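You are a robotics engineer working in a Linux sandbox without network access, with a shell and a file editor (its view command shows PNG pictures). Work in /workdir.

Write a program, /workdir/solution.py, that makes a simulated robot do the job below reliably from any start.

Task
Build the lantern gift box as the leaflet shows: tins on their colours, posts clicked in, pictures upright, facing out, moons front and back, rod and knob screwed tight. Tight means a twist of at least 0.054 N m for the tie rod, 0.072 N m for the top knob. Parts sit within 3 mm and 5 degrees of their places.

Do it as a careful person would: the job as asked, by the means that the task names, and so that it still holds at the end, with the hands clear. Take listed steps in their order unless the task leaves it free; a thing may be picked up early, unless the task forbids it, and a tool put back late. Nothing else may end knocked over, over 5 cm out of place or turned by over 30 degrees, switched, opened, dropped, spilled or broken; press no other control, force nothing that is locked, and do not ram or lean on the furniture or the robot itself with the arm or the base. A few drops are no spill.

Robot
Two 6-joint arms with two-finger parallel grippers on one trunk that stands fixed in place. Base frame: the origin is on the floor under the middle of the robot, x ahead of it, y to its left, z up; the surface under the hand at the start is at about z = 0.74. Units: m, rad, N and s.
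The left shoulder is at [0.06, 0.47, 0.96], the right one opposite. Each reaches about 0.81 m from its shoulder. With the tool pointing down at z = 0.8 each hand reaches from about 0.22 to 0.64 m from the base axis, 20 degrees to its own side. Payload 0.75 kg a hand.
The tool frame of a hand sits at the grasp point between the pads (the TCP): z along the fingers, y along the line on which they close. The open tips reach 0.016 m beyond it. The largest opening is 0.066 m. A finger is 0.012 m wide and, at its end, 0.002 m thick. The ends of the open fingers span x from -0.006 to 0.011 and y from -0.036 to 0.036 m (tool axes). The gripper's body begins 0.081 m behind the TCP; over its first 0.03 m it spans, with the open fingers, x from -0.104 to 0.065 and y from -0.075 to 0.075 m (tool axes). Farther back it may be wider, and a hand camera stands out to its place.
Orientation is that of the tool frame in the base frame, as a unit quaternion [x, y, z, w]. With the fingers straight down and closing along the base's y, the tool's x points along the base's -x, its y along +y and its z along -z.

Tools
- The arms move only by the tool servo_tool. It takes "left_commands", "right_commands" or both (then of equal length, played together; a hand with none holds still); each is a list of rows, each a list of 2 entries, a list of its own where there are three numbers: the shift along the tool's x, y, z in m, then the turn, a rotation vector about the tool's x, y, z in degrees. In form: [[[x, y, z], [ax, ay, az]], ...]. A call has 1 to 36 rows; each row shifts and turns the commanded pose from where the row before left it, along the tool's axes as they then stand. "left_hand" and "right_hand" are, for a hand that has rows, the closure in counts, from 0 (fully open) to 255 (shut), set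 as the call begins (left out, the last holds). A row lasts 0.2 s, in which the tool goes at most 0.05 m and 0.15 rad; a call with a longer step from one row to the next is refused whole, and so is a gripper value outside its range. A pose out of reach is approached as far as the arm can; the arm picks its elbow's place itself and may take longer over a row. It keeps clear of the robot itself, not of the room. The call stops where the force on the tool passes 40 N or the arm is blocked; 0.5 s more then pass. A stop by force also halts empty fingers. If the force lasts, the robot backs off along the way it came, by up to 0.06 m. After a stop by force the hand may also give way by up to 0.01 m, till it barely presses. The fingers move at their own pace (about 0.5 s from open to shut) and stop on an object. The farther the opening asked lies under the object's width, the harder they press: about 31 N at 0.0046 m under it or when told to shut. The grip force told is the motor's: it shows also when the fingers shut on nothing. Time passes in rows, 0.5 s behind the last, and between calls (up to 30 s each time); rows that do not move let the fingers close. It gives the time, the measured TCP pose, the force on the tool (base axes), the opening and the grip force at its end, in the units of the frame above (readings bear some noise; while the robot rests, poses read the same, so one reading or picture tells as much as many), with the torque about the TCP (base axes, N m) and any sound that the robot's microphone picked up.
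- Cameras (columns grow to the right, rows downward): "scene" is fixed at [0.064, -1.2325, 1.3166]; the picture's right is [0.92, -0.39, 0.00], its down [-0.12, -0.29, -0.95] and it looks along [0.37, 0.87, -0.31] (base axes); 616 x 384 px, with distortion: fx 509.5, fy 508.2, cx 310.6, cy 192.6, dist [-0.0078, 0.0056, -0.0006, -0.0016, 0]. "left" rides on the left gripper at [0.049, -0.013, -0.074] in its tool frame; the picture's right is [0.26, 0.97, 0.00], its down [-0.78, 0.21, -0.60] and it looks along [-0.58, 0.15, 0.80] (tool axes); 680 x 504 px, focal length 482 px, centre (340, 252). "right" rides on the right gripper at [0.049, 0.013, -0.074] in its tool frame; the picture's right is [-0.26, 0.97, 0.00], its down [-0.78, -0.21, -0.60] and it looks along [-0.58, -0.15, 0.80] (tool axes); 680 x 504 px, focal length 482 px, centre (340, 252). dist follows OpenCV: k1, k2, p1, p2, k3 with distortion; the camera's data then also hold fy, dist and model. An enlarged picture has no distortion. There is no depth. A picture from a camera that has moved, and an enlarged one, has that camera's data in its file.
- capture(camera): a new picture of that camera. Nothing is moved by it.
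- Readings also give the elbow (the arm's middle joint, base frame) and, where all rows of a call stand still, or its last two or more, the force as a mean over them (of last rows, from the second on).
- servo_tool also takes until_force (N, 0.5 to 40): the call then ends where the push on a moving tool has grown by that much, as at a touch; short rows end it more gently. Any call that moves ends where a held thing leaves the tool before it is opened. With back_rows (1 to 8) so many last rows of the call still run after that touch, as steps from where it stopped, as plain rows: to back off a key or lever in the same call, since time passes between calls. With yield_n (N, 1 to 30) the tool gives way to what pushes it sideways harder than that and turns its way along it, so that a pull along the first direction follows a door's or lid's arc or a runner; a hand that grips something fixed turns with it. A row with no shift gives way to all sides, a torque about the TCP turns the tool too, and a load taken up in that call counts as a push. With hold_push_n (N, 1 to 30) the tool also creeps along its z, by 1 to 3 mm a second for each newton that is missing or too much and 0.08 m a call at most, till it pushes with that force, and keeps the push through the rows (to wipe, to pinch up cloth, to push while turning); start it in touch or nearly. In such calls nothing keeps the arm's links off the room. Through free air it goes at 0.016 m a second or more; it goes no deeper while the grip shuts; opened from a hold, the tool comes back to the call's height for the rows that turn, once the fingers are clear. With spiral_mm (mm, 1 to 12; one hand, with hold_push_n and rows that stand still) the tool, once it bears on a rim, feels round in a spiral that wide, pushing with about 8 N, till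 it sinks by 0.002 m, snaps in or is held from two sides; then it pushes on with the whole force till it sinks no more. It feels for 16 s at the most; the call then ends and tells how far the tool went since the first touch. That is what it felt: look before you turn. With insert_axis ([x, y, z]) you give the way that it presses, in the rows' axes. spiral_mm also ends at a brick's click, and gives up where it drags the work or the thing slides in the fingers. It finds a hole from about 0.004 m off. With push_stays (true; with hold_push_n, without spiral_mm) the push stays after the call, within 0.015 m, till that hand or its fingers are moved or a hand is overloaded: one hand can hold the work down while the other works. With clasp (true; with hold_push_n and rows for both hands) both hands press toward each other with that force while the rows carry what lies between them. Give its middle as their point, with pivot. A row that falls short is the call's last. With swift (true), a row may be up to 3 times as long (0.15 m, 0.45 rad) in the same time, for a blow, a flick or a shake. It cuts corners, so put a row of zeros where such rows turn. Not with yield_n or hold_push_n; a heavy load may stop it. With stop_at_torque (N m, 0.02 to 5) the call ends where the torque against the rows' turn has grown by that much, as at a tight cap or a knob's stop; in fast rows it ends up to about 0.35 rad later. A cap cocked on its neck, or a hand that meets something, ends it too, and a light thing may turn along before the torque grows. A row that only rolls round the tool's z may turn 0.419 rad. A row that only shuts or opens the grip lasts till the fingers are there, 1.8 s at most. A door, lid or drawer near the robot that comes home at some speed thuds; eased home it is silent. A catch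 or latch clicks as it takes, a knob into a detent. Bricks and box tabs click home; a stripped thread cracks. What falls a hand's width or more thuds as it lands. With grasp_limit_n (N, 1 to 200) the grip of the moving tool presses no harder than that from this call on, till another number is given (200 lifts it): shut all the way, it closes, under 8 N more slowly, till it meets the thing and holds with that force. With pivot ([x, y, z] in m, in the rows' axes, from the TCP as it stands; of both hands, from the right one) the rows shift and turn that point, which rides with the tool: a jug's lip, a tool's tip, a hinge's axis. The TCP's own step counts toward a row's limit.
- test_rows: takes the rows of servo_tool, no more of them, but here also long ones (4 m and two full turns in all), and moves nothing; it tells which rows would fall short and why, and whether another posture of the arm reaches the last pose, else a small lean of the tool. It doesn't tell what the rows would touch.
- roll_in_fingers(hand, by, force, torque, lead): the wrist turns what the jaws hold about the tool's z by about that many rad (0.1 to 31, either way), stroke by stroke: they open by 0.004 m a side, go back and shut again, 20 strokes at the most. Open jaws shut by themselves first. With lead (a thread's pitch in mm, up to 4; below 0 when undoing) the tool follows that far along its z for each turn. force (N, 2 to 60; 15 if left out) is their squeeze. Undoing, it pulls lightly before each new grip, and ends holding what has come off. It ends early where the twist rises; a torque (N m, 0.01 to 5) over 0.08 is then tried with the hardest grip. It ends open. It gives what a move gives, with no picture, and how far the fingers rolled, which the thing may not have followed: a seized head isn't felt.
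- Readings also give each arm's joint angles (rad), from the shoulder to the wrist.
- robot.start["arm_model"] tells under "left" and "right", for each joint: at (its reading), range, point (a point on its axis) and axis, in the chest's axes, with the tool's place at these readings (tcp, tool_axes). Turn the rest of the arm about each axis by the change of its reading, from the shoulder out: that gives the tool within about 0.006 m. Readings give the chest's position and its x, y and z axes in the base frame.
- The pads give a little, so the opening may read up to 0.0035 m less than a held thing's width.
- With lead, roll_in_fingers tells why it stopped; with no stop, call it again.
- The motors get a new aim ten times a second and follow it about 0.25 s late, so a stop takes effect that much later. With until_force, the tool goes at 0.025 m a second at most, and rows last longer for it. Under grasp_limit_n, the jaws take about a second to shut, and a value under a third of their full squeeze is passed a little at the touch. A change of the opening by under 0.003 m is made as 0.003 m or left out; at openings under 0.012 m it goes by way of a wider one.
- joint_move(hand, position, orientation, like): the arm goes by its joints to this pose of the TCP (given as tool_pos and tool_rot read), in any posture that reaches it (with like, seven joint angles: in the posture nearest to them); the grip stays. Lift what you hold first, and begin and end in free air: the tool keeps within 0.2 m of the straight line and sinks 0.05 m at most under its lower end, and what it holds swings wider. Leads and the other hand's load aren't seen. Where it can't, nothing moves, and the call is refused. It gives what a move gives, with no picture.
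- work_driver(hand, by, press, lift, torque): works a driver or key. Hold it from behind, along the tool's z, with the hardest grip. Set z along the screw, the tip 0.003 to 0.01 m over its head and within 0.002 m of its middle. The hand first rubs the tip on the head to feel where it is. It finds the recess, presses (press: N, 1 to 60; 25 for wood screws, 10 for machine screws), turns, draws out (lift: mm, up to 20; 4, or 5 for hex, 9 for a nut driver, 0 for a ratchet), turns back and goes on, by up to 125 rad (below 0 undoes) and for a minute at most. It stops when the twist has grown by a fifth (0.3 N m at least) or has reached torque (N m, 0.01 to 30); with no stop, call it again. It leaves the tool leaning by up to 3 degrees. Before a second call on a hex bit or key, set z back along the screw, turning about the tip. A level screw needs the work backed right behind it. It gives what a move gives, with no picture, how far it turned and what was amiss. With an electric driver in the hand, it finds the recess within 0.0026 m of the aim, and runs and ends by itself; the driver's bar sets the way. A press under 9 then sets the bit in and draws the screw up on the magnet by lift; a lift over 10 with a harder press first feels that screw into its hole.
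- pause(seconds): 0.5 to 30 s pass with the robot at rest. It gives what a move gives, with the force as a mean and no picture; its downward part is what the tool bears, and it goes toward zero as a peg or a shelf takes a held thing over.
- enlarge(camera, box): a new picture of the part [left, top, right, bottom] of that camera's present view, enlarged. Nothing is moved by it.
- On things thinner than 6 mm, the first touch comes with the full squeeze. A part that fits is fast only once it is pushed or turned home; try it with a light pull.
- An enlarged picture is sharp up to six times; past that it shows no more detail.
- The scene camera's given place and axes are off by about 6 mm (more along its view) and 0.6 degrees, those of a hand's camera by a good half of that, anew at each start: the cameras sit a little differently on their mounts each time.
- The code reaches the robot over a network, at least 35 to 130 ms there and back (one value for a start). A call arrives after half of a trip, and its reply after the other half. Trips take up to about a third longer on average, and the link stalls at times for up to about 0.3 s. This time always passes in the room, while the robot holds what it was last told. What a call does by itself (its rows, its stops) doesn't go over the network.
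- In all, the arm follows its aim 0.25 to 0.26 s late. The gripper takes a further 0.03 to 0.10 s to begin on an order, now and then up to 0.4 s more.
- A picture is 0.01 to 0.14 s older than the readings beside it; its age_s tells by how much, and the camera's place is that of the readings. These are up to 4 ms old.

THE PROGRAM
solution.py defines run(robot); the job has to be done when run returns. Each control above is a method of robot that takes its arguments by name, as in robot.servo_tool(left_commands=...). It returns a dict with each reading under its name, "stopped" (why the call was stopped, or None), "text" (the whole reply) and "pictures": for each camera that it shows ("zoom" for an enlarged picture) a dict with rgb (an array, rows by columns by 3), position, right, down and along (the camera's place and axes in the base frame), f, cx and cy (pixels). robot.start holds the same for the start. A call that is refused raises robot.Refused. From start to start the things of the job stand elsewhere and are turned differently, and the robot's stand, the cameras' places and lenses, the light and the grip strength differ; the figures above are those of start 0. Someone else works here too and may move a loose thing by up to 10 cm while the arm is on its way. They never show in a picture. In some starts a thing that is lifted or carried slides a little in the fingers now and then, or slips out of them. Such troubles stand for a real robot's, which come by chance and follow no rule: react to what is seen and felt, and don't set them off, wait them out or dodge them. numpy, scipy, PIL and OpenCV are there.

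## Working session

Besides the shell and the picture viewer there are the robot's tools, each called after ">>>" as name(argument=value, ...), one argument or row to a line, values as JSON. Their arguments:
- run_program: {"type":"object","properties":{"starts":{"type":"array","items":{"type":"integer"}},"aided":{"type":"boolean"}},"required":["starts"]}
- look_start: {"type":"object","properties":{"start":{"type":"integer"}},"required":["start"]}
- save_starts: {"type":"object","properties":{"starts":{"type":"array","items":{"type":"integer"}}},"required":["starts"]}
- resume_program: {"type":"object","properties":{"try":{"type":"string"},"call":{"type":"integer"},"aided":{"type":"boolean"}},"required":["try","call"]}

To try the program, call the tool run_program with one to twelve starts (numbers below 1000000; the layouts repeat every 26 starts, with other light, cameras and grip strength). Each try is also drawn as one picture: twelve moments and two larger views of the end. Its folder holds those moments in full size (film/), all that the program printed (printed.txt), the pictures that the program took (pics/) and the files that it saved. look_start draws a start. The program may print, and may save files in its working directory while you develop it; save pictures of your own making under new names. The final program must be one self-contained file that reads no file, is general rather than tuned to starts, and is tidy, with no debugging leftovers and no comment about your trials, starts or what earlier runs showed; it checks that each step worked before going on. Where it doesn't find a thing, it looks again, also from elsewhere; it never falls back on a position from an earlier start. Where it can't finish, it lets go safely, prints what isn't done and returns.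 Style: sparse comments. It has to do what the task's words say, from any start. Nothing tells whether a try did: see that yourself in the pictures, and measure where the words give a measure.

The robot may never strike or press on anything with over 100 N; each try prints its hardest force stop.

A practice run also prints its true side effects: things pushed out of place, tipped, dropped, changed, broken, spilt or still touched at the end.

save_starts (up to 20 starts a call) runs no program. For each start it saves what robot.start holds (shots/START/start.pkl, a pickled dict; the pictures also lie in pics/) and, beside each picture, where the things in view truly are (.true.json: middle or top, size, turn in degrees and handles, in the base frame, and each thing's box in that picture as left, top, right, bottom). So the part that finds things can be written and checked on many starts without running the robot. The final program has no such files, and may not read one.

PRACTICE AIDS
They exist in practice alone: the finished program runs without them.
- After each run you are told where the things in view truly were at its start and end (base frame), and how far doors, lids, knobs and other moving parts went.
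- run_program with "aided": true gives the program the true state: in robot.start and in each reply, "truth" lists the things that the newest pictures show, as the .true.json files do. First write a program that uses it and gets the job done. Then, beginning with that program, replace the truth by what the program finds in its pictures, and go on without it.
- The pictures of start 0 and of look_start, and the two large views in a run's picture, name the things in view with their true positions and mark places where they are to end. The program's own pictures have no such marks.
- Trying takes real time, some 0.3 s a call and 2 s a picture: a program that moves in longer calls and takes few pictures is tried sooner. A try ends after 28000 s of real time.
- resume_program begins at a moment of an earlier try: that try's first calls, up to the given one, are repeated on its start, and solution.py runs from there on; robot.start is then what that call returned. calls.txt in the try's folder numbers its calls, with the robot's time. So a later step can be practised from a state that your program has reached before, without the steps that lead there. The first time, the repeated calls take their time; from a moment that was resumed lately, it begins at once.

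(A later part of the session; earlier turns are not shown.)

```bash
cd /workdir && cat src/b_vision.py
```

```text
# ---------------------------------------------------------------- edge models

# Colour contrasts: weights on R, G, B whose sum is higher inside an edge than outside.
ANY = np.zeros(3)
RED = np.array([0.7, -0.7, 0.0])
GOLD = np.array([0.0, 0.7, -0.7])
WARM = np.array([0.7, 0.0, -0.7])
BRIGHT = np.full(3, 0.58)
DARK = -BRIGHT
# Colours by hue, its tolerance and the least saturation.
HUES = {"red": (0, 11, 0.42), "orange": (22, 10, 0.45), "gold": (44, 13, 0.42), "green": (130, 25, 0.3),
        "purple": (275, 30, 0.22), "blue": (219, 18, 0.42)}


class Shape:
    """Convex solids that hide things, and the edges and colours that show in pictures (sizes in mm)."""

    def __init__(self):
        self.solids, self.hulls, self.rows, self.lathes, self.marks = [], [], [], [], []

    def mark(self, colour, points, weight=1.0):
        """Points that show a colour or, with a negative weight, don't."""
        self.marks.append((colour, np.array(points, float) * MM, weight))
        return self

    def solid(self, points):
        points = np.asarray(points, float) * MM
        hull = ConvexHull(points)
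        self.hulls.append(hull)
        planes = np.unique(hull.equations.round(7), axis=0)
        middle = (points.min(0) + points.max(0)) / 2
        self.solids.append((planes, middle, np.linalg.norm(points - middle, axis=1).max()))
        return self

    def samples(self, P, tangent, inward, n1, n2, contrast):
        """An edge shows where just one of the faces n1 and n2 looks at the camera."""
        columns = [P * MM, unit(tangent), unit(inward), unit(n1), unit(n2), contrast]
        self.rows.append(np.hstack([np.broadcast_to(c, P.shape) for c in columns]))

    def line(self, a, b, inward, n1, n2=ANY, contrast=ANY):
        a, b = np.array(a, float), np.array(b, float)
        length = norm(b - a)
        trim = min(1.0, 0.2 * length) / length
        t = np.linspace(trim, 1 - trim, int(np.clip(length / 0.7, 4, 120)))[:, None]
        self.samples(a + t * (b - a), b - a, inward, n1, n2, contrast)

    def outline(self, corners, normal, contrast, hole=False):
        corners = np.array(corners, float)
        for a, b in zip(corners, np.roll(corners, -1, 0)):
            inward = np.cross(normal, b - a)
            inward *= np.sign(inward @ (corners.mean(0) - a)) * (-1 if hole else 1)
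            self.line(a, b, inward, normal, contrast=contrast)

    def circle(self, centre, r, contrast, hole=False, normal=EZ, rim=False):
        t = np.linspace(0, 2 * np.pi, int(np.clip(8 * r, 24, 120)), endpoint=False)
        out = np.c_[np.cos(t), np.sin(t), 0 * t]
        inward = -out - normal if rim else out if hole else -out
        self.samples(centre + r * out, np.cross(EZ, out), inward, normal, out if rim else ANY, contrast)

    def band(self, r, z0, z1):
        t = np.linspace(0, 2 * np.pi, 120, endpoint=False)
        out = np.c_[np.cos(t), np.sin(t), 0 * t]
        for z, inward in ((z0, EZ), (z1, -EZ)):
            self.samples(r * out + EZ * z, np.cross(EZ, out), inward, out, ANY, ANY)
        return self

    def box(self, lo, hi, contrast=None):
        self.solid(list(itertools.product(*zip(lo, hi))))
        if contrast is not None:
            for k, s, t in itertools.product(range(3), (0, 1), (0, 1)):
                i, j = (k + 1) % 3, (k + 2) % 3
                a, b = np.array(lo, float), np.array(hi, float)
                a[i] = b[i] = (lo, hi)[s][i]
                a[j] = b[j] = (lo, hi)[t][j]
                n1, n2 = np.eye(3)[i] * (2 * s - 1), np.eye(3)[j] * (2 * t - 1)
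                self.line(a, b, -n1 - n2, n1, n2, contrast)
        return self

    def lathe(self, profile, contrast=None):
        """A convex body of revolution about z, given as (radius, height) pairs."""
        t = np.arange(16) * np.pi / 8
        self.solid(np.vstack([np.c_[r * np.cos(t), r * np.sin(t), 0 * t + z] for r, z in profile]))
        if contrast is not None:
            self.lathes += [(np.array(a) * MM, np.array(b) * MM, contrast) for a, b in zip(profile, profile[1:])]
        return self

    def edges(self, eye):
        """Rows of point, tangent, inward direction and contrast for the edges that face the eye."""
        if len(self.rows) != 1:
            self.rows = [np.vstack(self.rows + [np.zeros((0, 18))])]
        E = self.rows[0]
        view = unit(eye - E[:, :3])
        d1, d2 = (E[:, 9:12] * view).sum(1), (E[:, 12:15] * view).sum(1)
        flat = ~E[:, 12:15].any(1)
        keep = np.where(flat, d1 > 0.12, (d1 > 0) != (d2 > 0))
        out = [np.c_[E[keep, :9], E[keep, 15:]]]
        for (r0, z0), (r1, z1), contrast in self.lathes:
            nr, nz = unit([z1 - z0, r0 - r1])
            c = (nr * r0 + nz * (z0 - eye[2])) / (nr * np.hypot(eye[0], eye[1]) + 1e-12)
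            if abs(c) < 0.98:
                length = np.hypot(r1 - r0, z1 - z0) / MM
                trim = min(1.0 / length, 0.2)
                t = np.linspace(trim, 1 - trim, int(np.clip(length / 0.7, 4, 150)))[:, None]
                for side in (-1, 1):
                    phi = np.arctan2(eye[1], eye[0]) + side * np.arccos(c)
                    radial = np.array([np.cos(phi), np.sin(phi), 0])
                    a, b = r0 * radial + z0 * EZ, r1 * radial + z1 * EZ
                    rest = np.r_[unit(b - a), -nr * radial - nz * EZ, contrast]
                    out.append(np.c_[a + t * (b - a), np.tile(rest, (len(t), 1))])
        return np.vstack(out)

    def skin(self):
        """Points all over the surface, some 8 mm apart."""
        points = []
        for hull in self.hulls:
            for a, b, c in hull.points[hull.simplices]:
                n = int(max(norm(a - b), norm(b - c), norm(c - a)) / 0.005) + 2
                u, v = (x.ravel() / (n - 1) for x in np.indices((n, n)))
                points.append((a + u[:, None] * (b - a) + v[:, None] * (c - a))[u + v < 1.001])
        points = np.vstack(points)
        thinned = points[np.unique(points // 0.008, axis=0, return_index=True)[1]]
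        return np.vstack([thinned] + [hull.points[hull.vertices] for hull in self.hulls])

    def ball(self):
        points = np.vstack([hull.points for hull in self.hulls])
        middle = (points.min(0) + points.max(0)) / 2
        return middle, np.linalg.norm(points - middle, axis=1).max()

    def probes(self):
        """Points about the middle, within the outline seen along x and just around it, and their weights."""
        _, y, z = np.ptp(self.skin, axis=0) / 2
        inner = [(0, a * y, b * z) for a in (-0.6, 0, 0.6) for b in np.linspace(-0.88, 0.88, 7)]
        y, z, steps = y + 0.004 + min(0.35 * y, 0.007), z + 0.004 + min(0.35 * y, 0.007), np.linspace(-0.8, 0.8, 5)
        outer = [p for s in (-1, 1) for t in steps for p in ((0, s * y, t * z), (0, 0.7 * t * y, s * z))]
        return np.array(inner + outer), np.r_[np.full(len(inner), 0.62 / len(inner)), np.full(len(outer), -0.38 / len(outer))]

    def gap(self, P, limit):
        """A lower bound for the distance of the points from the solids, up to a limit."""
        for planes, middle, radius in self.solids:
            near = P[((P - middle) ** 2).sum(1) < (radius + max(limit, 0)) ** 2]
            if len(near):
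                limit = min(limit, (near @ planes[:, :3].T + planes[:, 3]).max(1).min())
        return limit

    def distances(self, P):
        return np.min([(P @ planes[:, :3].T + planes[:, 3]).max(1) for planes, _, _ in self.solids], 0)

    def hides(self, eye, P, margin):
        hidden = np.zeros(len(P), bool)
        D = P - eye
        length = np.linalg.norm(D, axis=1)
        D = D / length[:, None]
        for planes, middle, radius in self.solids:
            m = middle - eye
            along = np.clip(D @ m, 0, length)
            near = np.flatnonzero((m @ m - 2 * along * (D @ m) + along ** 2 < (radius + 0.004) ** 2) & ~hidden)
            if len(near):
                slope = D[near] @ planes[:, :3].T
                slope[np.abs(slope) < 1e-9] = 1e-9
                t = (margin - planes[:, :3] @ eye - planes[:, 3]) / slope
                enter = np.where(slope < 0, t, 0.003).max(1)
                leave = np.where(slope > 0, t, np.inf).min(1)
                hidden[near] = enter < np.minimum(leave, length[near] - max(6 * margin, 0))
        return hidden


class Body:
    """A pose, relative to a parent if it has one, and what is to be seen there."""

    def __init__(self, name, shape=None, T=None, parent=None):
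        self.name, self.shape, self.parent = name, shape, parent
        self.T = np.eye(4) if T is None else T

    @property
    def pose(self):
        return self.T if self.parent is None else self.parent.pose @ self.T

    @property
    def place(self):
        return self.pose[:3, 3]

    def attach(self, parent):
        pose = self.pose
        self.parent, self.T = parent, rigid(pose if parent is None else inv(parent.pose) @ pose)

    def rides_on(self, other):
        return self is other or (self.parent is not None and self.parent.rides_on(other))


class Part(Body):
    """Something to build in. Once taken, it has a grip (the tool's pose on it) and a goal (its pose on the base)."""

    def __init__(self, name, shape, width, slot=None, rack=None):
        self.slot = None if slot is None else frame(np.array(slot) * MM)
        super().__init__(name, shape, self.slot, rack)
        self.width = width * MM
        self.grip = self.goal = self.origin = None
        self.fast, self.turned, self.drags = False, 0.0, []


class View:
    def __init__(self, picture, camera, blockers=()):
        self.camera, self.rgb, self.blockers = camera, picture["rgb"], blockers
        self.image = cv2.GaussianBlur(self.rgb.astype(np.float32), (0, 0), 0.8)
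        self.f, self.centre = picture["f"], np.array([picture["cx"], picture["cy"]]) - 0.5
        self.size = np.array(self.rgb.shape[1::-1])

    def project(self, P):
        C = apply(inv(self.camera.pose), P)
        return C[..., :2] / np.maximum(C[..., 2:], 1e-4) * self.f + self.centre

    def nearness(self, P):
        """How many times larger than usual these points, and the model's flaws, show."""
        return np.clip(0.24 / np.linalg.norm(P - self.camera.place, axis=-1), 1, 4)

    def inside(self, uv, margin=4):
        return ((uv > margin) & (uv < self.size - margin)).all(-1)

    def ray(self, uv):
        uv = np.asarray(uv, float)
        return np.concatenate([(uv - self.centre) / self.f, np.ones_like(uv[..., :1])], -1) @ self.camera.pose[:3, :3].T

    def onto(self, uv, z):
        d, eye = self.ray(uv), self.camera.place
        return eye + d * (z - eye[2]) / np.minimum(d[..., 2:], -1e-6)

    def sample(self, uv, image=None):
        uv = uv.astype(np.float32)
        return cv2.remap(self.image if image is None else image, uv[..., 0], uv[..., 1], cv2.INTER_LINEAR, borderMode=cv2.BORDER_REPLICATE)

    def tints(self):
        hue, saturation, value = cv2.cvtColor(self.image / 255, cv2.COLOR_RGB2HSV).transpose(2, 0, 1)
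        tints = {name: (np.abs(wrap(hue - h, 360)) < within) & (saturation > least) & (value > 0.12)
                 for name, (h, within, least) in HUES.items()}
        white = np.clip(np.log(value / np.median(value[value > 0.26]) + 1e-3) / 0.6, 0, 1) * (saturation < 0.42)
        tints.update(dark=value < 0.26, vivid=tints["orange"] | tints["green"] | tints["purple"],
                     white=white, painted=np.maximum(white, tints["blue"] | tints["gold"]))
        return {name: tint.astype(np.float32) for name, tint in tints.items()}

    def shows(self, colour, P):
        return self.sample(self.project(P)[None], self.tints[colour])[0]

    def unhidden(self, scene, height):
        """The pixels in which nothing known stands before this height."""
        rows, columns = np.mgrid[4:self.size[1]:8, 4:self.size[0]:8]
        free = self.clear(self.onto(np.c_[columns.ravel(), rows.ravel()], height), scene, margin=0.002)
        free = cv2.resize(free.reshape(rows.shape).astype(np.float32), tuple(self.size))
        free[[0, -1]] = free[:, [0, -1]] = 0
        return free

    def vote(self, colour, blur=2.5):
        return cv2.GaussianBlur(2 * self.tints[colour] - 1, (0, 0), blur)

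    def scan(self, marks, scene, stances, places, height):
        """How well colour marks agree with the picture for each stance moved to each place; what is hidden doesn't count."""
        free = self.unhidden(scene, height)
        score = np.zeros((len(stances), len(places)))
        for colour, P, weight in marks:
            vote = weight * free * self.vote(colour)
            for k, T in enumerate(stances):
                score[k] += self.sample(self.project(apply(T, P) + places[:, None]), vote).sum(1)
        return score / sum(abs(weight) * len(P) for _, P, weight in marks)

    def clear(self, P, scene, owner=None, margin=0.0008):
        """Which of these points lie in the picture with nothing before them."""
        free = self.inside(self.project(P))
        for body in [*self.blockers, *scene]:
            i = np.flatnonzero(free)
            if len(i) and body.shape is not None:
                back = inv(body.pose)
                free[i] = ~body.shape.hides(apply(back, self.camera.place), apply(back, P[i]),
                                            -0.00015 if body is owner else margin)
        return free

    def edges(self, body, scene, spacing=4.0):
        """The body's visible edges: points in its own frame, outward picture normals, contrasts."""
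        pose = body.pose
        E = body.shape.edges(apply(inv(pose), self.camera.place))
        P = apply(pose, E[:, :3])
        uv = self.project(P)
        tangent = unit(self.project(P + 1e-4 * E[:, 3:6] @ pose[:3, :3].T) - uv)
        normal = np.c_[-tangent[:, 1], tangent[:, 0]]
        inward = self.project(P + 1e-4 * E[:, 6:9] @ pose[:3, :3].T) - uv
        normal *= np.where((normal * inward).sum(1) > 0, -1, 1)[:, None]
        i = np.flatnonzero(self.inside(uv))
        cells = np.c_[uv[i] // spacing, np.round(normal[i] * 1.2)]
        i = i[np.unique(cells, axis=0, return_index=True)[1]] if len(i) else i
        i = i[self.clear(P[i], scene, body)]
        return E[i, :3], normal[i], E[i, 9:]

    def search(self, uv, normal, contrast, reach):
        """Offsets along the normals to the best edge within reach, and where there is one."""
        step = 0.5 if reach < 7 else 1.0
        t = np.arange(-np.ceil(reach) - 2, np.ceil(reach) + 2.01, step)
        line = uv[:, None] + t[None, :, None] * normal[:, None]
        side = normal[:, None, ::-1] * [-1, 1]
        profile = sum(self.sample(line + s * side) for s in (-1.6, 0, 1.6)) / 3
        k = int(1 / step)
        change, t = profile[:, :-2 * k] - profile[:, 2 * k:], t[k:-k]
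        g = np.where(contrast.any(1)[:, None], (change * contrast[:, None]).sum(2), np.linalg.norm(change, axis=2))
        peak = (g[:, 1:-1] >= g[:, :-2]) & (g[:, 1:-1] > g[:, 2:]) & (g[:, 1:-1] > 4.0)
        score = np.where(peak, np.sqrt(np.abs(g[:, 1:-1])) * np.exp(-0.5 * (t[1:-1] / reach) ** 2), 0)
        best, i = score.argmax(1) + 1, np.arange(len(uv))
        a, b, c = g[i, best - 1], g[i, best], g[i, best + 1]
        return t[best] + 0.5 * step * (a - c) / np.minimum(a - 2 * b + c, -1e-6), peak.any(1)

    def rate(self, bodies, scene, moves, blur):
        """How well the bodies' edges lie on the picture's after each of these moves in the room."""
        rows = [(apply(b.pose, P), n, c) for b in bodies for P, n, c in [self.edges(b, scene, 4.0)]]
        P, normal, contrast = (np.vstack(x)[::1 + sum(len(r[0]) for r in rows) // 400] for x in zip(*rows))
        if not len(P):
            return np.zeros(len(moves))
        uv = self.project(P @ moves[:, :3, :3].transpose(0, 2, 1) + moves[:, None, :3, 3])
        soft = cv2.GaussianBlur(self.image, (0, 0), blur)
        change = self.sample(uv - 1.3 * blur * normal, soft) - self.sample(uv + 1.3 * blur * normal, soft)
        g = np.where(contrast.any(1), np.maximum((change * contrast).sum(2), 0), 0.5 * np.linalg.norm(change, axis=2))
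        return (g / (g + 20)) @ balance(normal)

    def slide(self, bodies, scene, reach, rolls=(0.0,)):
        """The shift (px) and roll about the picture's middle that lay the bodies' edges best on the picture."""
        rows = [(self.project(apply(b.pose, P)), n, c) for b in bodies for P, n, c in [self.edges(b, scene, 6.0)]]
        uv, normal, contrast = (np.vstack(x) for x in zip(*rows))
        if len(uv) < 6:
            return np.zeros(2), 0.0
        k = max(2, int(np.ceil(reach / 24)))
        small = cv2.GaussianBlur(cv2.resize(self.image, None, fx=1 / k, fy=1 / k, interpolation=cv2.INTER_AREA), (0, 0), 0.9)
        r = int(np.ceil(reach / k))
        pad = r + 40
        gx, gy = (np.pad(cv2.Sobel(small, -1, *d) / 4, ((pad, pad), (pad, pad), (0, 0))) for d in ((1, 0), (0, 1)))
        pick = np.linspace(0, len(uv) - 1, min(len(uv), 350)).astype(int)
        offsets = np.arange(-r, r + 1)
        nearness = np.exp(-0.15 * (offsets[:, None] ** 2 + offsets ** 2) / r ** 2)
        best = (-np.inf, np.zeros(2), 0.0)
        for roll in rolls:
            turn = rot(EZ * roll)[:2, :2]
            at = np.round(((uv[pick] - self.centre) @ turn.T + self.centre + 0.5) / k - 0.5).astype(int) + pad
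            total = np.zeros_like(nearness)
            for (x, y), n, c in zip(at, normal[pick] @ turn.T, contrast[pick]):
                window = np.s_[y - r:y + r + 1, x - r:x + r + 1]
                change = -n[0] * gx[window] - n[1] * gy[window]
                if change.shape[:2] == total.shape:
                    g = np.maximum(change @ c, 0) if c.any() else 0.5 * np.linalg.norm(change, axis=2)
                    total += g / (g + 10)
            total *= nearness
            y, x = np.unravel_index(total.argmax(), total.shape)
            if total[y, x] > best[0]:
                best = (total[y, x], np.array([x - r, y - r], float) * k, roll)
        return best[1:]


class Loose:
    """How far a body may be off (mm and degrees along the axes of a pivot frame that rides on it)."""

    def __init__(self, body, shift, turn, pivot=None):
        self.body = body
        self.sigma = spread(shift, turn)
        self.pivot = np.eye(4) if pivot is None else pivot
        self.start = body.T @ self.pivot

    @property
    def offset(self):
        return untwist(inv(self.start) @ self.body.T @ self.pivot)

    def undo(self):
        self.body.T = rigid(self.start @ inv(self.pivot))

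    def guesses(self, views, targets, scene, shift, turn, steps=6, count=1):
        """The body's poses, of a grid around the present one, that suit the pictures best and lie well apart."""
        reach = spread(shift, turn)
        grid = np.array(list(itertools.product(*(np.linspace(-1, 1, 2 * steps + 1) if r else [0.0] for r in reach))))
        moves = np.tile(np.eye(4), (len(grid), 1, 1))
        moves[:, :3, 3] = (grid * reach)[:, :3]
        moves[:, :3, :3] = Rotation.from_rotvec((grid * reach)[:, 3:]).as_matrix()
        pivot = self.body.pose @ self.pivot
        score, poses = 1e-9, []
        for view in views:
            blur = np.clip(0.45 * reach[:3].max() / steps * view.f / norm(view.camera.place - pivot[:3, 3]), 1.2, 8)
            score = score + view.rate(targets, scene, pivot @ moves @ inv(pivot), blur)
        score = score * (1 - 0.08 * np.linalg.norm(grid, axis=1))
        for _ in range(count):
            poses.append(rigid(self.body.T @ self.pivot @ moves[score.argmax()] @ inv(self.pivot)))
            score[np.abs(grid - grid[score.argmax()]).max(1) < 2.5 / steps] = 0
        return poses

    def hunt(self, *arguments):
        self.body.T, = self.guesses(*arguments)


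def balance(normal):
    """Weights by which a few edge points of one direction count nearly as much as many of another."""
    direction = np.round(np.arctan2(*normal.T) / (np.pi / 4)).astype(int) % 8
    return 1 / (np.bincount(direction)[direction] + 8)


def best_fit(views, targets, loose, scene, starts, reaches=(8, 5, 3, 2), strict=0.35, possible=lambda: True):
    """Fits the first of the loose bodies from each of these poses and keeps the best; the first pose has the benefit of doubt."""
    fits = []
    for n, T in enumerate(starts):
        loose[0].start = T @ loose[0].pivot
        for x in loose:
            x.undo()
        fit = Fit(views, targets, loose, scene, reaches)
        fits.append((fit.worth(strict) + (0.3 if n == 0 else 0 if possible() else -np.inf), fit, [x.body.T for x in loose], loose[0].start))
    _, fit, poses, loose[0].start = max(fits, key=lambda fit: fit[0])
    for x, T in zip(loose, poses):
        x.body.T = T
    fit.fits = best_fit.fits = [round(float(f[0]), 1) for f in fits]  #dbg
    return fit


class Fit:
    """Moves the loose bodies and cameras till the targets' edges lie on those in the views."""

    def __init__(self, views, targets, loose, scene, reaches=(8, 5, 3, 2)):
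        self.loose, self.matches = loose, []
        weight = np.concatenate([1 / x.sigma for x in loose])
        self.information = np.diag(weight ** 2)
        for n, reach in enumerate(reaches):
            if n < 2 or n == len(reaches) - 1:
                found = [(v, b) + v.edges(b, scene) for v in views for b in targets]
            self.matches = []
            for view, body, P, normal, contrast in found:
                if len(P):
                    points = apply(body.pose, P)
                    uv, scale = view.project(points), view.nearness(points)
                    offset, ok = view.search(uv, normal * scale[:, None], contrast, reach)
                    goal = uv + (np.where(ok, offset, 1e4) * scale)[:, None] * normal
                    self.matches.append((view, body, P, normal, goal, scale))
            for share in (0.6, 0.35, 0.22, 0.18):
                self.improve(weight, reach * share)

    def improve(self, weight, slack):
        H = np.diag(weight ** 2)
        g = -weight ** 2 * np.concatenate([x.offset for x in self.loose])
        for view, body, P, normal, goal, scale in self.matches:
            P = apply(body.pose, P)
            miss = ((goal - view.project(P)) * normal).sum(1)
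            J = self.slope(view, body, P, normal)
            w = 1 / (1 + (miss / (slack * scale)) ** 2) ** 2 / (scale * max(1.0, 2 * slack)) ** 2
            H += J.T @ (J * w[:, None])
            g += J.T @ (w * miss)
        self.information = H
        for x, step in zip(self.loose, np.linalg.solve(H, g).reshape(-1, 6)):
            x.body.T = rigid(x.body.T @ x.pivot @ twist(step) @ inv(x.pivot))

    def slope(self, view, body, P, normal):
        camera = view.camera.pose
        C = apply(inv(camera), P)
        d = np.c_[normal, -(normal * C[:, :2]).sum(1) / C[:, 2]] * view.f / C[:, 2:]
        d, columns = d @ camera[:3, :3].T, []
        for x in self.loose:
            sign = body.rides_on(x.body) - view.camera.rides_on(x.body)
            T = x.body.pose @ x.pivot
            columns.append(sign * np.c_[d @ T[:3, :3], np.cross(P - T[:3, 3], d) @ T[:3, :3]])
        return np.hstack(columns)

    def hits(self, bodies=None, view=None):
        """For each body in each view, which of its edge points were found in place, and their normals."""
        return [(np.abs(((goal - v.project(apply(b.pose, P))) * normal).sum(1)) < 0.9 * scale, normal)
                for v, b, P, normal, goal, scale in self.matches if (bodies is None or b in bodies) and view in (None, v)]

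    def support(self, bodies=None, view=None):
        """How many edge points were found in place, and their share of those expected."""
        hits = np.concatenate([[]] + [hit for hit, _ in self.hits(bodies, view)])
        return int(hits.sum()), float(hits.sum() / max(len(hits), 1))

    def worth(self, strict):
        return sum(np.where(hit, 1, -strict) @ balance(normal) for hit, normal in self.hits())

    def covariance(self, body):
        i = 6 * [x.body for x in self.loose].index(body)
        return np.linalg.inv(self.information)[i:i + 6, i:i + 6]

    def undo(self):
        for x in self.loose:
            x.undo()
```

```bash
cd /workdir && cat dev/drop.py dev/e16.py dev/res.py dev/aided.py; cat tmp/rl.sh tmp/ft.py; grep -h -c "" runs/060_start*/log.txt; grep OUTCOME runs/060_start*/log.txt | cut -c1-200
```

```text
DROP={}; RNG=np.random.default_rng()
_follow=Arm.follow
def follow(s,path,*a,**k):
    if s.load is not None and DROP:
        fr=[f.function for f in __import__('inspect').stack(0)[1:5]]
        kind=DROP['kind']
        if (kind=='lift' and fr[0]=='lift') or (kind in('way','end') and fr[0]=='travel'):
            DROP.clear(); n=len(path) if kind=='end' else max(1,int(len(path)*RNG.uniform(.4 if kind=='lift' else .1,1)))
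            _follow(s,path[:n],still=1)
            part,s.load=s.load,None; part.attach(None); note('DROP',part.name,kind,part.place)
            s.grip(part.width+.01); s.grip(0.0); s.aimed=None; s.rebase()
            raise Missing(part,'was dropped on purpose')
    return _follow(s,path,*a,**k)
Arm.follow=follow
def dropping(job,which,chance,last):
    steps=job.steps()
    while job.done<last:
        K=job.done; note('STEP',K,steps[K][0]); c=CALLS[0]
        if K in which and RNG.random()<chance: DROP.update(kind=RNG.choice(['lift','way','end'],p=[.35,.4,.25]))
        armed=dict(DROP); trouble=job.persist(steps[K][1]); DROP.clear()
        if armed or trouble: note('OUTCOME',steps[K][0],armed.get('kind'),trouble or 'ok',CALLS[0]-c)
        if trouble:
            print(steps[K][0],trouble)
            save(job,f'fail{K}')
            if K<4 or K>7: break
            for arm in job.arms: job.let_go(arm)
        job.done+=1; save(job,f'step{job.done}')
    for arm in job.arms: job.let_go(arm)
@guarded
def run(robot):
    dropping(Lantern(robot),range(4,13),0.6,13)
_capture=Arm.capture
def capture(s,keep=False):
    CALLS[0] += 1
    r=s.robot.capture(camera=s.side); picture=r["pictures"][s.side]
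    TRUTH[:]=r.get('truth',[])
    hand, camera = s.ghost(s.q)[:2]
    return View(picture, camera, [hand]) if keep else View(picture, s.camera)
TRUTH=[]; Arm.capture=capture
_study=Kit.study
def study(s,views,part,last):
    r=_study(s,views,part,last); c=apply(part.pose,part.shape.ball[0])
    t=[t for t in TRUTH if part.name in t['name']]
    if t:
        t=min(t,key=lambda t:norm(np.array(t['centre'])-c)); note('   TRUTH',r,t['name'],t['centre'],t['yaw'],'err',(c-t['centre'])/MM,'axis',part.pose[:3,2],part.parent and part.parent.name)
    return r
Kit.study=study
def pick(robot,paths):
    q=np.array(robot.start['left_joint angles'])[JOINTS]
    best=min(paths,key=lambda p:norm(restore(robot,'/workdir/runs/'+p).left.reading-q))
    job=restore(robot,'/workdir/runs/'+best)
    for t in job.tins: t.shape=tin_shape()
    for p in job.panels: p.shape=panel_shape('moon' if p in job.moons else 'blossoms')
    note('RESTORED',best); return job,best
def upto(job,n):
    steps=job.steps; job.steps=lambda:steps()[:n]
    global save
    _save=save
    def save(j,name):
        s=j.__dict__.pop('steps'); _save(j,name); j.steps=s
def guess(job,robot):
    g=lambda n:truths(robot,n)
    b=g('lantern base')[0]; job.base=Body('base',base_shape(),level(*b['centre'][:2],.742,b['yaw']*DEG))
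    posts=np.array(sorted([t['centre'] for t in g('corner post')],key=lambda c:c[1])); rod=np.array(g('tie rod')[0]['centre'])
    d=rod-posts[0]; yaw=np.arctan2(-d[0],d[1]); c=(posts.sum(0)+rod)/5
    rack=job.rack=Body('rack',rack_shape(),level(c[0],c[1],.74,yaw))
    job.tins=[Body('tin',tin_shape(),frame(np.array(p)*MM),rack) for p in TIN_SLOTS]
    job.posts=[Body('post',post_shape(),frame(np.array(p)*MM),rack) for p in POST_SLOTS]
    job.rod=Body('rod',rod_shape(),frame(np.array(ROD_SLOT)*MM),rack)
    job.panels=[Body('panel',panel_shape(),frame(np.array(p)*MM,rot(EY*DEG*(2.7 if p[0]>100 else 0))),rack) for p in PANEL_SLOTS]
    job.roofs=[]
    for n,h,t in (('large roof',LARGE_ROOF,0),('small roof',SMALL_ROOF,0)):
        b=g(n)[0]; job.roofs.append(Body(n,roof_shape(*h),level(*b['centre'][:2],.749,b['yaw']*DEG)))
    job.things=[job.base,rack,job.rod]+job.tins+job.posts+job.panels+job.roofs
def survey(job):
    L,R=job.arms
    job.rest(R)
    stock=job.tins+job.posts+[job.rod,job.rack]+job.panels[:2]
    for arm,body,tg,focus,views in ((L,job.rack,stock,apply(job.rack.T,(-.02,0,.08)),[((-30,),.36,(0,)),((-85,-70),.33,(10,)),((15,0),.36,(25,10)),((-40,),.3,(30,20))]),
            (R,job.base,[job.base],job.base.place+[0,0,.03],[((40,),.33,(0,10)),((100,85),.3,(10,20)),((-5,10),.3,(20,10)),((50,),.24,(35,25))])):
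        V=[]
        for az,d,t in views:
            job.travel(arm,job.viewpoint(arm,focus,az,(d,d+.05),t),still=4); v=arm.capture(); V.append((v,arm.reply))
        job.measure_mount(arm,[v for v,_ in V])
        for v,r in V:
            arm.read(r)
            if job.sight(arm,v,body,tg,60): job.calibration.solve()
        note(arm.side,arm.offsets/DEG,job.calibration.misses)
        if arm is L: job.rest(L)
def save(job,name):
    class P(pickle.Pickler):
        def persistent_id(s,o): return 'robot' if o is job.left.robot else None
        def reducer_override(s,o):
            if isinstance(o,type) and o.__module__=='<run_path>': return eval,('__import__("builtins").CLASSES["%s"]'%o.__name__,)
            return NotImplemented
    keep=[getattr(a,'reply',None) for a in job.arms]
    for a in job.arms: a.reply=None
    P(open(name+'.pkl','wb')).dump((CALLS[0],job))
    for a,k in zip(job.arms,keep): a.reply=k
    note('SAVED',name,'real',round(time.time()-T0))
def restore(robot,path):
    import builtins; builtins.CLASSES=globals()
    class U(pickle.Unpickler):
        def persistent_load(s,p): return robot
    CALLS[0],job=U(open(path,'rb')).load()
    for a in job.arms: a.__dict__.setdefault('aimed',None)
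    job.room.shape=room_shape()
    for a in job.arms: a.chain.sense=np.sign(a.chain.axes[5] @ a.chain.tool[:3, 2])
    job.__dict__.setdefault('knob',Body('knob',knob_shape()))
    for r,h in zip(job.roofs,(LARGE_ROOF,SMALL_ROOF)): r.shape=roof_shape(*h)
    for b in job.things:
        f={'post':post_shape,'rod':rod_shape,'base':base_shape,'knob':knob_shape}.get(b.name)
        if f: b.shape=f()
    return job
T0=time.time()
def bench(job):
    L,R=job.arms
    job.slide_base(); c=job.base.place+[0,0,.03]
    job.calibrate(R,job.base,[job.base],c,[((70,),.28,(15,)),((130,120),.28,(10,))]); job.rest(R)
    job.calibrate(L,job.base,[job.base],c,[((-70,),.28,(15,)),((-130,-120),.28,(10,))])
    note(L.offsets/DEG,R.offsets/DEG,job.calibration.misses); note(job.base.place*1000,yaw_of(job.base.T)/DEG,job.rack.place*1000)
#!/bin/bash
# recovery log: rl.sh RUN FROM TO [lines]
W=${W:-175} bash /workdir/tmp/sh.sh $1 $2 $3 "push|settle|watch|lean tow|study|sight| rack |snap|blobs" | sed -E "s/np.float64//g; s/\['[a-z_]+:[0-9]+', /[/; s/'//g" | head -${4:-40}
# offline test of study() on recorded pictures: ft.py RUN STEP callA callB x y z
exec(open('/workdir/tmp/wset.py').read())
sys.path.insert(0,'/workdir/tmp')
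def maps(run):
    d='/workdir/runs/'+run+'/'
    L=[l.split() for l in open(d+'calls.txt') if l[0].isdigit()]
    files=sorted((f for f in glob.glob(d+'pics/*.png') if not os.path.basename(f).startswith('000_')),key=lambda f:int(os.path.basename(f).split('_')[0]))
    T=pickle.load(open(d+'trace.pkl','rb')); P={}; R={}; i=k=0
    for w in L:
        n=int(w[0])
        if w[3]=='capture': P[n]=files[k]; k+=1; R[n]=T[i-1][3] if i else None
        else: i+=1; R[n]=T[i-1][3]
    return P,R
def kept(job,P,R,c):
    arm=job.left if 'left' in P[c] else job.right
    for a in job.arms: a.read(R[c])
    hand,camera=arm.ghost(arm.q)[:2]
    return View(pic(P[c]),camera,[hand])
if __name__=='__main__':
    note=print
    run,K=sys.argv[1],int(sys.argv[2]); job=unp(f'/workdir/runs/{run}/step{K}.pkl'); shapes(job); part=part_of(job,K)
    P,R=maps(run); part.attach(None); part.T=shifted(part.T,EZ*.035)
    if len(sys.argv)>5: part.T=level(*map(float,sys.argv[5:9]))
    t=time.time(); print(job.study([kept(job,P,R,int(c)) for c in sys.argv[3:5]],part,part.T),time.time()-t)
    for n,f in enumerate(sorted(glob.glob('s*loose.jpg'))): os.rename(f,f'/workdir/tmp/l{run[-3:]}_{n}.jpg')
644
3981
4988
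548
1484
653
1517
2882
4631
1405
1880
1837
runs/060_start0/log.txt:[154] OUTCOME the orange tin way ok 97
runs/060_start0/log.txt:[248] OUTCOME the green tin lift ok 94
runs/060_start0/log.txt:[328] OUTCOME the white tin end no way to take the tin 53
runs/060_start0/log.txt:[460] OUTCOME post 1 way ok 127
runs/060_start0/log.txt:[573] OUTCOME post 3 end no way to take the post 70
runs/060_start1/log.txt:[488] OUTCOME the orange tin lift ok 427
runs/060_start1/log.txt:[1185] OUTCOME the green tin end the tin is nowhere to be seen 697
runs/060_start1/log.txt:[1662] OUTCOME the purple tin lift the tin isn't where it was 472
runs/060_start1/log.txt:[1751] OUTCOME the white tin lift no way to take the tin 84
runs/060_start1/log.txt:[1843] OUTCOME post 2 way ok 62
runs/060_start12/log.txt:[554] OUTCOME the orange tin lift ok 487
runs/060_start12/log.txt:[638] OUTCOME the green tin lift ok 84
runs/060_start12/log.txt:[711] OUTCOME the purple tin way ok 73
runs/060_start12/log.txt:[1472] OUTCOME the white tin end the tin is nowhere to be seen 761
runs/060_start12/log.txt:[1860] OUTCOME post 2 lift ok 343
runs/060_start12/log.txt:[2562] OUTCOME the tie rod end the rod is nowhere to be seen 571
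runs/060_start2/log.txt:[156] OUTCOME the orange tin way ok 91
runs/060_start2/log.txt:[219] OUTCOME the green tin lift ok 63
runs/060_start2/log.txt:[298] OUTCOME the purple tin lift ok 79
runs/060_start2/log.txt:[603] OUTCOME post 2 way a post doesn't click 254
runs/060_start22/log.txt:[516] OUTCOME the orange tin lift the tin isn't where it was 432
runs/060_start22/log.txt:[597] OUTCOME the green tin way ok 76
runs/060_start22/log.txt:[693] OUTCOME the purple tin end ok 96
runs/060_start22/log.txt:[761] OUTCOME the white tin way ok 68
runs/060_start22/log.txt:[888] OUTCOME post 2 way ok 101
runs/060_start22/log.txt:[987] OUTCOME post 4 lift no way to take the post 69
runs/060_start24/log.txt:[304] OUTCOME the orange tin end ok 214
runs/060_start24/log.txt:[395] OUTCOME the purple tin way ok 66
runs/060_start24/log.txt:[476] OUTCOME the white tin lift ok 81
runs/060_start24/log.txt:[539] OUTCOME post 1 lift no way to take the post 63
runs/060_start27/log.txt:[550] OUTCOME the green tin lift the tin isn't where it was 463
runs/060_start27/log.txt:[666] OUTCOME the white tin lift ok 85
runs/060_start27/log.txt:[742] OUTCOME post 1 way ok 76
runs/060_start27/log.txt:[794] OUTCOME post 2 way ok 52
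runs/060_start27/log.txt:[937] OUTCOME post 3 way ok 143
runs/060_start27/log.txt:[988] OUTCOME post 4 lift no way to take the post 51
runs/060_start28/log.txt:[279] OUTCOME the orange tin end ok 196
runs/060_start28/log.txt:[715] OUTCOME the green tin way ok 436
runs/060_start28/log.txt:[1318] OUTCOME the white tin end the tin is nowhere to be seen 578
runs/060_start28/log.txt:[1438] OUTCOME post 1 lift ok 115
runs/060_start28/log.txt:[1552] OUTCOME post 2 end no way to take the post 114
runs/060_start3/log.txt:[718] OUTCOME the orange tin lift the tin is nowhere to be seen 656
runs/060_start3/log.txt:[1196] OUTCOME the green tin lift the tin isn't where it was 473
runs/060_start3/log.txt:[1885] OUTCOME the purple tin way the tin is nowhere to be seen 684
runs/060_start3/log.txt:[1908] OUTCOME the white tin way no way to take the tin 18
runs/060_start3/log.txt:[2117] OUTCOME post 2 way ok 177
runs/060_start3/log.txt:[2276] OUTCOME post 3 lift ok 159
runs/060_start3/log.txt:[2319] OUTCOME post 4 end no way to take the post 43
runs/060_start6/log.txt:[152] OUTCOME the orange tin lift ok 87
runs/060_start6/log.txt:[451] OUTCOME the green tin lift ok 299
runs/060_start6/log.txt:[521] OUTCOME the purple tin way ok 70
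runs/060_start6/log.txt:[625] OUTCOME post 2 way ok 56
runs/060_start6/log.txt:[944] OUTCOME the tie rod end the rod is nowhere to be seen 249
runs/060_start7/log.txt:[638] OUTCOME the orange tin way the tin isn't where it was 577
runs/060_start7/log.txt:[793] OUTCOME the green tin end ok 150
runs/060_start7/log.txt:[943] OUTCOME the white tin lift ok 124
runs/060_start7/log.txt:[1074] OUTCOME post 1 lift the post isn't where it was 131
runs/060_start9/log.txt:[177] OUTCOME the orange tin way ok 89
runs/060_start9/log.txt:[297] OUTCOME the purple tin way ok 92
runs/060_start9/log.txt:[449] OUTCOME post 2 lift ok 94
runs/060_start9/log.txt:[572] OUTCOME post 4 way ok 95
runs/060_start9/log.txt:[1137] OUTCOME the tie rod end the rod is nowhere to be seen 565
```

```bash
cd /workdir && cat src/d_arm.py
```

```text
# ---------------------------------------------------------------- arms

JOINTS = [0, 1, 3, 4, 5, 6]
FRICTION = np.array([5.5, 11, 5.5, 2, 2, 4]) * 1e-3  # how far each joint trails its command (rad)
STIFFNESS = np.array([110, 270, 240, 20, 37, 10])  # N m / rad
STILL = [[0.0, 0.0, 0.0], [0.0, 0.0, 0.0]]


class Chain:
    """Kinematics of one arm, with the elbow up and the wrist bent down."""

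    def __init__(self, start, side):
        model = start["arm_model"][side]
        chest = frame(start["chest position"], np.array(start["chest axes"]).T)
        self.home, self.limits = np.array(model["at"])[JOINTS], np.array(model["range"])[JOINTS]
        self.points = apply(chest, np.array(model["point"])[JOINTS])
        self.axes = unit(np.array(model["axis"])[JOINTS] @ chest[:3, :3].T)
        self.tool = chest @ frame(model["tcp"], Rotation.from_matrix(np.array(model["tool_axes"]).T).as_matrix())
        self.shoulder, self.elbow, self.wrist = self.points[[1, 2, 4]]
        self.back = apply(inv(self.tool), self.wrist)
        self.lengths = norm(self.elbow - self.shoulder), norm(self.wrist - self.elbow)
        self.sense = np.sign(self.axes[5] @ self.tool[:3, 2])

    def walk(self, q):
        """The tool's pose and each joint's point and axis."""
        R, t, points, axes = np.eye(3), np.zeros(3), [], []
        for p, a, d in zip(self.points, self.axes, q - self.home):
            points.append(R @ p + t)
            axes.append(R @ a)
            R = R @ rot(a * d)
            t = points[-1] - R @ p
        return frame(t, R) @ self.tool, np.array(points), np.array(axes)

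    def pose(self, q):
        return self.walk(q)[0]

    def jacobian(self, q, at):
        _, points, axes = self.walk(q)
        return np.c_[np.cross(axes, at - points), axes].T

    def stretch(self, T):
        return norm(apply(T, self.back) - self.shoulder) / sum(self.lengths)

    def solve(self, T, roll=0.0, most=0.985):
        """The joint angles for a tool pose, with the last one near roll; None if out of reach."""
        if self.stretch(T) > most:
            return None
        a, (l1, l2), d = self.axes, self.lengths, np.zeros(6)
        now, goal = self.wrist - self.shoulder, apply(T, self.back) - self.shoulder
        bend = [np.arccos(np.clip((v @ v - l1 ** 2 - l2 ** 2) / (2 * l1 * l2), -1, 1)) for v in (now, goal)]
        d[0], d[2] = turn_about(a[0], now, goal), bend[1] - bend[0]
        bent = self.elbow - self.shoulder + rot(a[2] * d[2]) @ (self.wrist - self.elbow)
        d[1] = turn_about(a[1], bent, rot(-a[0] * d[0]) @ goal)
        rest = (rot(a[0] * d[0]) @ rot(a[1] * (d[1] + d[2]))).T @ T[:3, :3] @ self.tool[:3, :3].T
        d[4] = angle(a[3], rest @ a[5]) - angle(a[3], a[5])
        d[3] = turn_about(a[3], rot(a[4] * d[4]) @ a[5], rest @ a[5])
        d[5] = turn_about(a[5], a[4], rot(-a[4] * d[4]) @ rot(-a[3] * d[3]) @ rest @ a[4])
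        q = self.home + d
        q[5] = roll + wrap(q[5] - roll)
        spare = min(np.min(q - self.limits[:, 0]), np.min(self.limits[:, 1] - q), q[4] - 0.03, 2.17 - abs(q[3]))
        return q if spare > (0.17 if most < 0.99 else 0.1) else None


def pose_of(picture):
    axes = np.c_[picture["right"], picture["down"], picture["along"]]
    return frame(picture["position"], Rotation.from_matrix(axes).as_matrix())


class Arm:
    """An arm as it truly stands: its readings, put right by the joint offsets that the pictures show."""

    def __init__(self, robot, side):
        self.robot, self.side, self.chain = robot, side, Chain(robot.start, side)
        self.sign = 1 if side == "left" else -1
        self.offsets, self.sag = np.zeros(6), np.zeros(6)
        self.load = self.mate = self.aimed = None
        self.snapped = False
        self.hand = Body(side + " hand")
        self.links = [Body(side + " link", link_shape()) for _ in range(2)]
        self.read(robot.start)
        self.command = self.reading.copy()
        self.mount = inv(self.chain.pose(self.reading)) @ pose_of(robot.start["pictures"][side])
        self.camera = Body(side + " camera", camera_shape(), self.mount, self.hand)
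        self.bodies = [self.hand, self.camera] + self.links

    def read(self, reply):
        def get(name):
            return np.array(reply[f"{self.side}_{name}"], float)
        told = frame(get("tool_pos"), Rotation.from_quat(get("tool_rot")).as_matrix())
        q = get("joint angles")[JOINTS]
        T, sigma = self.chain.pose(q), spread(0.25, 0.08)
        J = self.chain.jacobian(q, T[:3, 3]) / sigma[:, None]
        miss = np.r_[told[:3, 3] - T[:3, 3], rotvec(told @ inv(T))] / sigma
        self.reading = q + np.linalg.solve(J.T @ J + np.eye(6) / 0.0006 ** 2, J.T @ miss)
        self.force = get("mean force" if self.side + "_mean force" in reply else "wrist_force")
        self.opening, self.torque = float(get("opening")), get("torque")
        self.hand.shape = hand_shape(round(self.opening / MM))
        self.update()

    def update(self):
        self.q = self.reading + self.offsets
        self.hand.T, points, axes = self.chain.walk(self.q)
        for link, T in zip(self.links, self.link_poses(points, axes)):
            link.T = T

    @staticmethod
    def link_poses(points, axes):
        along = unit([points[2] - points[1], points[4] - points[2]])
        return [frame(p, np.c_[np.cross(axes[1], z), axes[1], z]) for p, z in zip(points[1:3], along)]

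    def ghost(self, q):
        """The arm's bodies as they would stand at other joint angles."""
        T, points, axes = self.chain.walk(q)
        return [Body("ghost", b.shape, P) for b, P in zip(self.bodies, [T, T @ self.camera.T] + self.link_poses(points, axes))]

    @property
    def pose(self):
        return self.chain.pose(self.q)

    @property
    def wound(self):
        """How far the hand is rolled clockwise from the middle of its range."""
        return self.chain.sense * self.reading[5]

    def heading(self, point):
        """The direction from the shoulder to a point, in degrees."""
        return turn_about(EZ, EX, point - self.chain.shoulder) / DEG

    def solve(self, T, near=None):
        q = self.chain.solve(T, (self.q if near is None else near)[5], 0.996)
        if q is None:
            raise Trouble(f"the {self.side} arm can't reach there")
        return q

    def sweep(self, poses, roll=0.0, most=0.97):
        """Joint angles for as many of these poses as the arm reaches in one go."""
        path = []
        for T in poses:
            q = self.chain.solve(T, path[-1][5] if path else roll, most)
            if q is None:
                break
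            path.append(q)
        return path

    def call(self, tool, **arguments):
        SPENT[0] -= time.time()  #dbg
        try:
            self.reply = getattr(self.robot, tool)(**arguments)
        except self.robot.Refused as refusal:
            raise Trouble(f"the robot refused a move ({refusal})") from None
        SPENT[0] += time.time()  #dbg
        self.read(self.reply)
        self.mate.read(self.reply)
        self.snapped |= "snap" in self.reply["text"]
        trace(self, tool, arguments, self.reply)  #dbg
        for arm in (self, self.mate):
            if arm.load is not None and (arm.opening < 0.4 * arm.load.width or f"({arm.side} hand): the held thing left" in self.reply["text"]):
                part, arm.load, self.aimed = arm.load, None, None
                part.attach(None)
                self.rebase()
                raise Missing(part, "slipped from the fingers")
        return self.reply

    def rebase(self):
        """After a stop the command lies at the measured pose, where the arm's weight bears on its friction."""
        self.command, self.sag = self.reading.copy(), -FRICTION * [0, 1, 1, 0, 0, 0]

    def send(self, rows, **options):
        for i in range(0, len(rows), 36):
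            reply = self.call("servo_tool", **{self.side + "_commands": rows[i:i + 36]}, **options)
            if reply["stopped"] or ("out of reach" in reply["text"] and "short by 0.0 m and 0.0" not in reply["text"]):
                self.rebase()
                return reply["stopped"] or "out of reach"
        return None

    def follow(self, path, still=1, pace=1.0, extra=0.0, boldness=1.0, touching=False, **options):
        """Goes along a joint path, the commands running ahead by what friction makes each joint trail.

        When touching, the path goes on from the last one's end, however far the arm was held back from that.
        """
        rows, command = [], self.command + extra
        last, slack = self.q, np.clip((self.command - self.reading - self.sag) / FRICTION, -1, 1)
        if touching and self.aimed is not None:
            last, slack = self.aimed
        T, travel = self.chain.pose(self.command), np.zeros(6)
        for q in path:
            step = np.where(np.abs(q - last) > 0.0009, q - last, 0)
            edge = np.where(step == 0, slack, np.sign(step) * np.maximum(boldness, np.sign(step) * slack))
            command = command + step + (edge - slack) * FRICTION
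            last, slack, travel = last + step, edge, travel + np.abs(step)
            goal = self.chain.pose(command)
            rows += rows_between(T, goal, pace)
            T = goal
        stopped = self.send(rows + [STILL] * still, **options)
        self.aimed = (last, slack) if touching and not stopped else None
        if self.aimed is not None:
            self.command = command
        elif not stopped:
            slack = np.where(travel > 0.03, slack, np.clip(slack + (last - self.q) / FRICTION, -1, 1))
            self.command = self.reading + np.clip(command - self.reading, -0.06, 0.06)
            self.sag = self.command - self.reading - slack * FRICTION
        return stopped

    def ease(self):
        """Stops pushing: the command comes back to where the arm stands."""
        command = self.reading + self.sag
        if not self.send(rows_between(self.chain.pose(self.command), self.chain.pose(command), 0.1) + [STILL]):
            self.command = command
        self.aimed = None

    def strain(self, force, at):
        """How far the joints' commands must lie beyond them to push with a force."""
        return self.chain.jacobian(self.q, at)[:3].T @ force / STIFFNESS

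    def line(self, T, step=0.02):
        """The joint path that takes the tool straight to a pose."""
        start = self.pose
        change = untwist(inv(start) @ T)
        n = int(max(norm(change[:3]) / step, norm(change[3:]) / (step * 5))) + 1
        path = [self.q]
        for k in range(n):
            path.append(self.solve(blend(start, T, (k + 1) / n), path[-1]))
        return path[1:]

    def move(self, T, step=0.02, **options):
        return self.follow(self.line(T, step), **options)

    def lift(self, height, start=None, step=0.01, still=0):
        """Goes straight up from a pose, as far as the arm reaches."""
        start = self.pose if start is None else start
        heights = np.linspace(0, height, int(height / step) + 2)[1:]
        self.follow(self.sweep([shifted(start, EZ * h) for h in heights], self.q[5], 0.996), still=max(still, 1))

    def settle(self, T, at=None, within=(1.0, 1.0, 1.5), tries=6):
        """Corrects the pose till the point `at` of the goal is met within so many mm."""
        at = T[:3, 3] if at is None else at
        goal, extra = self.solve(T), 0.0
        for n in range(tries + 1):
            miss = apply(self.pose @ inv(T), at) - at
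            if n == tries or (norm(miss / MM / within) < 1 and norm(rotvec(self.pose @ inv(T))) < 1.0 * DEG):
                note("      settle", n, miss / MM, rotvec(self.pose @ inv(T)) / DEG)  #dbg
                return miss
            before = self.q
            if self.follow([goal], still=2, extra=extra, boldness=0.8):
                raise Trouble(f"the {self.side} arm met something")
            stuck = (np.abs(goal - self.q) > 0.002) & (np.abs(self.q - before) < 0.001)
            extra = stuck * np.sign(goal - self.q) * FRICTION * 0.3

    def drag(self, path):
        """Pulls something along a joint path, and then a little harder each time till it has caught up."""
        end, lead, stopped = self.chain.pose(path[-1]), np.zeros(3), self.follow(path, still=2, touching=True)
        for _ in range(8):
            lag = (end - self.pose)[:3, 3] * [1, 1, 0]
            note("dragged", stopped, self.force, (end - self.pose)[:3, 3] / MM, rotvec(end @ inv(self.pose)) / DEG)  #dbg
            if stopped or norm(lag) < 0.0035:
                return
            lead += unit(lag) * min(norm(lag), 0.005)
            stopped = self.follow([self.solve(shifted(end, lead))], still=2, touching=True)

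    def roll(self, turn, drop=0.0, pace=0.35, **options):
        """Rolls the hand about its fingers, clockwise as seen from the wrist."""
        n = int(abs(turn) / pace) + 1
        goal = self.solve(self.chain.pose(self.command) @ frame(EZ * drop, rot(EZ * turn)), self.command + self.chain.sense * turn)
        stopped = self.send([[[0.0, 0.0, drop / n], [0.0, 0.0, turn / n / DEG]]] * n, **options)
        if not stopped:
            self.command = goal
        self.aimed = None
        return stopped

    def grip(self, opening, force=200):
        counts = int(np.clip(255 * (1 - opening / 0.066), 0, 255))
        self.send([STILL] * (3 if force == 200 else 6), grasp_limit_n=force, **{self.side + "_hand": counts})

    def capture(self, keep=False):
        """A view that rides on the hand or, to be kept, stays where it was taken."""
        CALLS[0] += 1  #dbg
        SPENT[1] -= time.time()  #dbg
        picture = self.robot.capture(camera=self.side)["pictures"][self.side]
        SPENT[1] += time.time()  #dbg
        hand, camera = self.ghost(self.q)[:2]
        return View(picture, camera, [hand]) if keep else View(picture, self.camera)


def rows_between(A, B, pace=1.0):
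    change = untwist(inv(A) @ B)
    n = int(max(norm(change[:3]) / 0.045, norm(change[3:]) / 0.14) / pace) + 1
    poses = [blend(A, B, k / n) for k in range(n + 1)]
    steps = [untwist(inv(a) @ b) for a, b in zip(poses, poses[1:])]
    return [[step[:3].tolist(), (step[3:] / DEG).tolist()] for step in steps]


class Calibration:
    """Joint offsets, camera mounts and landmark poses from the places where the cameras saw the landmarks."""

    def __init__(self, arms):
        self.arms, self.sightings, self.marks = arms, [], {}
        self.mounts = {arm: (arm.camera.T.copy(), np.diag(spread((3.5, 3.5, 5), 0.35) ** 2)) for arm in arms}

    def add(self, arm, body, covariance):
        mark = self.marks.setdefault(body, Body(body.name, T=body.pose.copy()))
        self.sightings.append((arm, arm.reading.copy(), mark, inv(body.pose) @ arm.camera.pose, covariance))

    def knows(self, arm):
        return any(sighting[0] is arm for sighting in self.sightings)

    def count(self, arm, body):
        return sum(sighting[0] is arm and sighting[2] is self.marks.get(body) for sighting in self.sightings)

    def forget(self, body):
        """What was seen of the body still counts, but says nothing of where it is from now on."""
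        self.marks.pop(body, None)

    def solve(self):
        marks = list(dict.fromkeys(s[2] for s in self.sightings))
        size = 24 + 6 * len(marks)
        for _ in range(5):
            H, g, misses = np.zeros((size, size)), np.zeros(size), []

            def term(miss, covariance, blocks, robust=False):
                J, W = np.zeros((6, size)), np.linalg.inv(covariance)
                for i, block in blocks:
                    J[:, i:i + 6] = block
                W = W / (1 + robust * miss @ W @ miss / 20)
                H[:] += J.T @ W @ J
                g[:] -= J.T @ W @ miss
            for k, arm in enumerate(self.arms):
                mount, covariance = self.mounts[arm]
                term(arm.offsets, np.diag(np.array([1.2, 1, 1, 2.5, 2.5, 3]) * DEG) ** 2, [(12 * k, np.eye(6))])
                term(untwist(inv(mount) @ arm.camera.T), covariance, [(12 * k + 6, np.eye(6))])
            for k, mark in enumerate(marks):
                flat = level(*mark.place[:2], TABLE + FEET * (mark.name == "base"), yaw_of(mark.T))
                term(untwist(inv(flat) @ mark.T), np.diag(spread((500, 500, 1), (0.1, 0.1, 90)) ** 2), [(24 + 6 * k, np.eye(6))])
            for arm, reading, mark, seen, covariance in self.sightings:
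                q = reading + arm.offsets
                camera = arm.chain.pose(q) @ arm.camera.T
                J = np.kron(np.eye(2), camera[:3, :3].T) @ arm.chain.jacobian(q, camera[:3, 3])
                noise = covariance + J @ J.T * 0.0006 ** 2 + np.diag(spread(0.15, 0.02) ** 2)
                miss, i = untwist(inv(mark.T @ seen) @ camera), 12 * self.arms.index(arm)
                term(miss, noise, [(i, J), (i + 6, np.eye(6)), (24 + 6 * marks.index(mark), -adjoint(inv(seen)))], _ > 1)
                misses.append(miss @ np.linalg.solve(noise, miss))  #dbg
            steps = np.linalg.solve(H, g).reshape(-1, 6)
            for k, arm in enumerate(self.arms):
                arm.offsets = arm.offsets + steps[2 * k]
                arm.camera.T = arm.camera.T @ twist(steps[2 * k + 1])
            for mark, step in zip(marks, steps[4:]):
                mark.T = mark.T @ twist(step)
        self.misses = np.array(misses)  #dbg
        for arm in self.arms:
            arm.update()
        for body, mark in self.marks.items():
            body.T = mark.T.copy()
```

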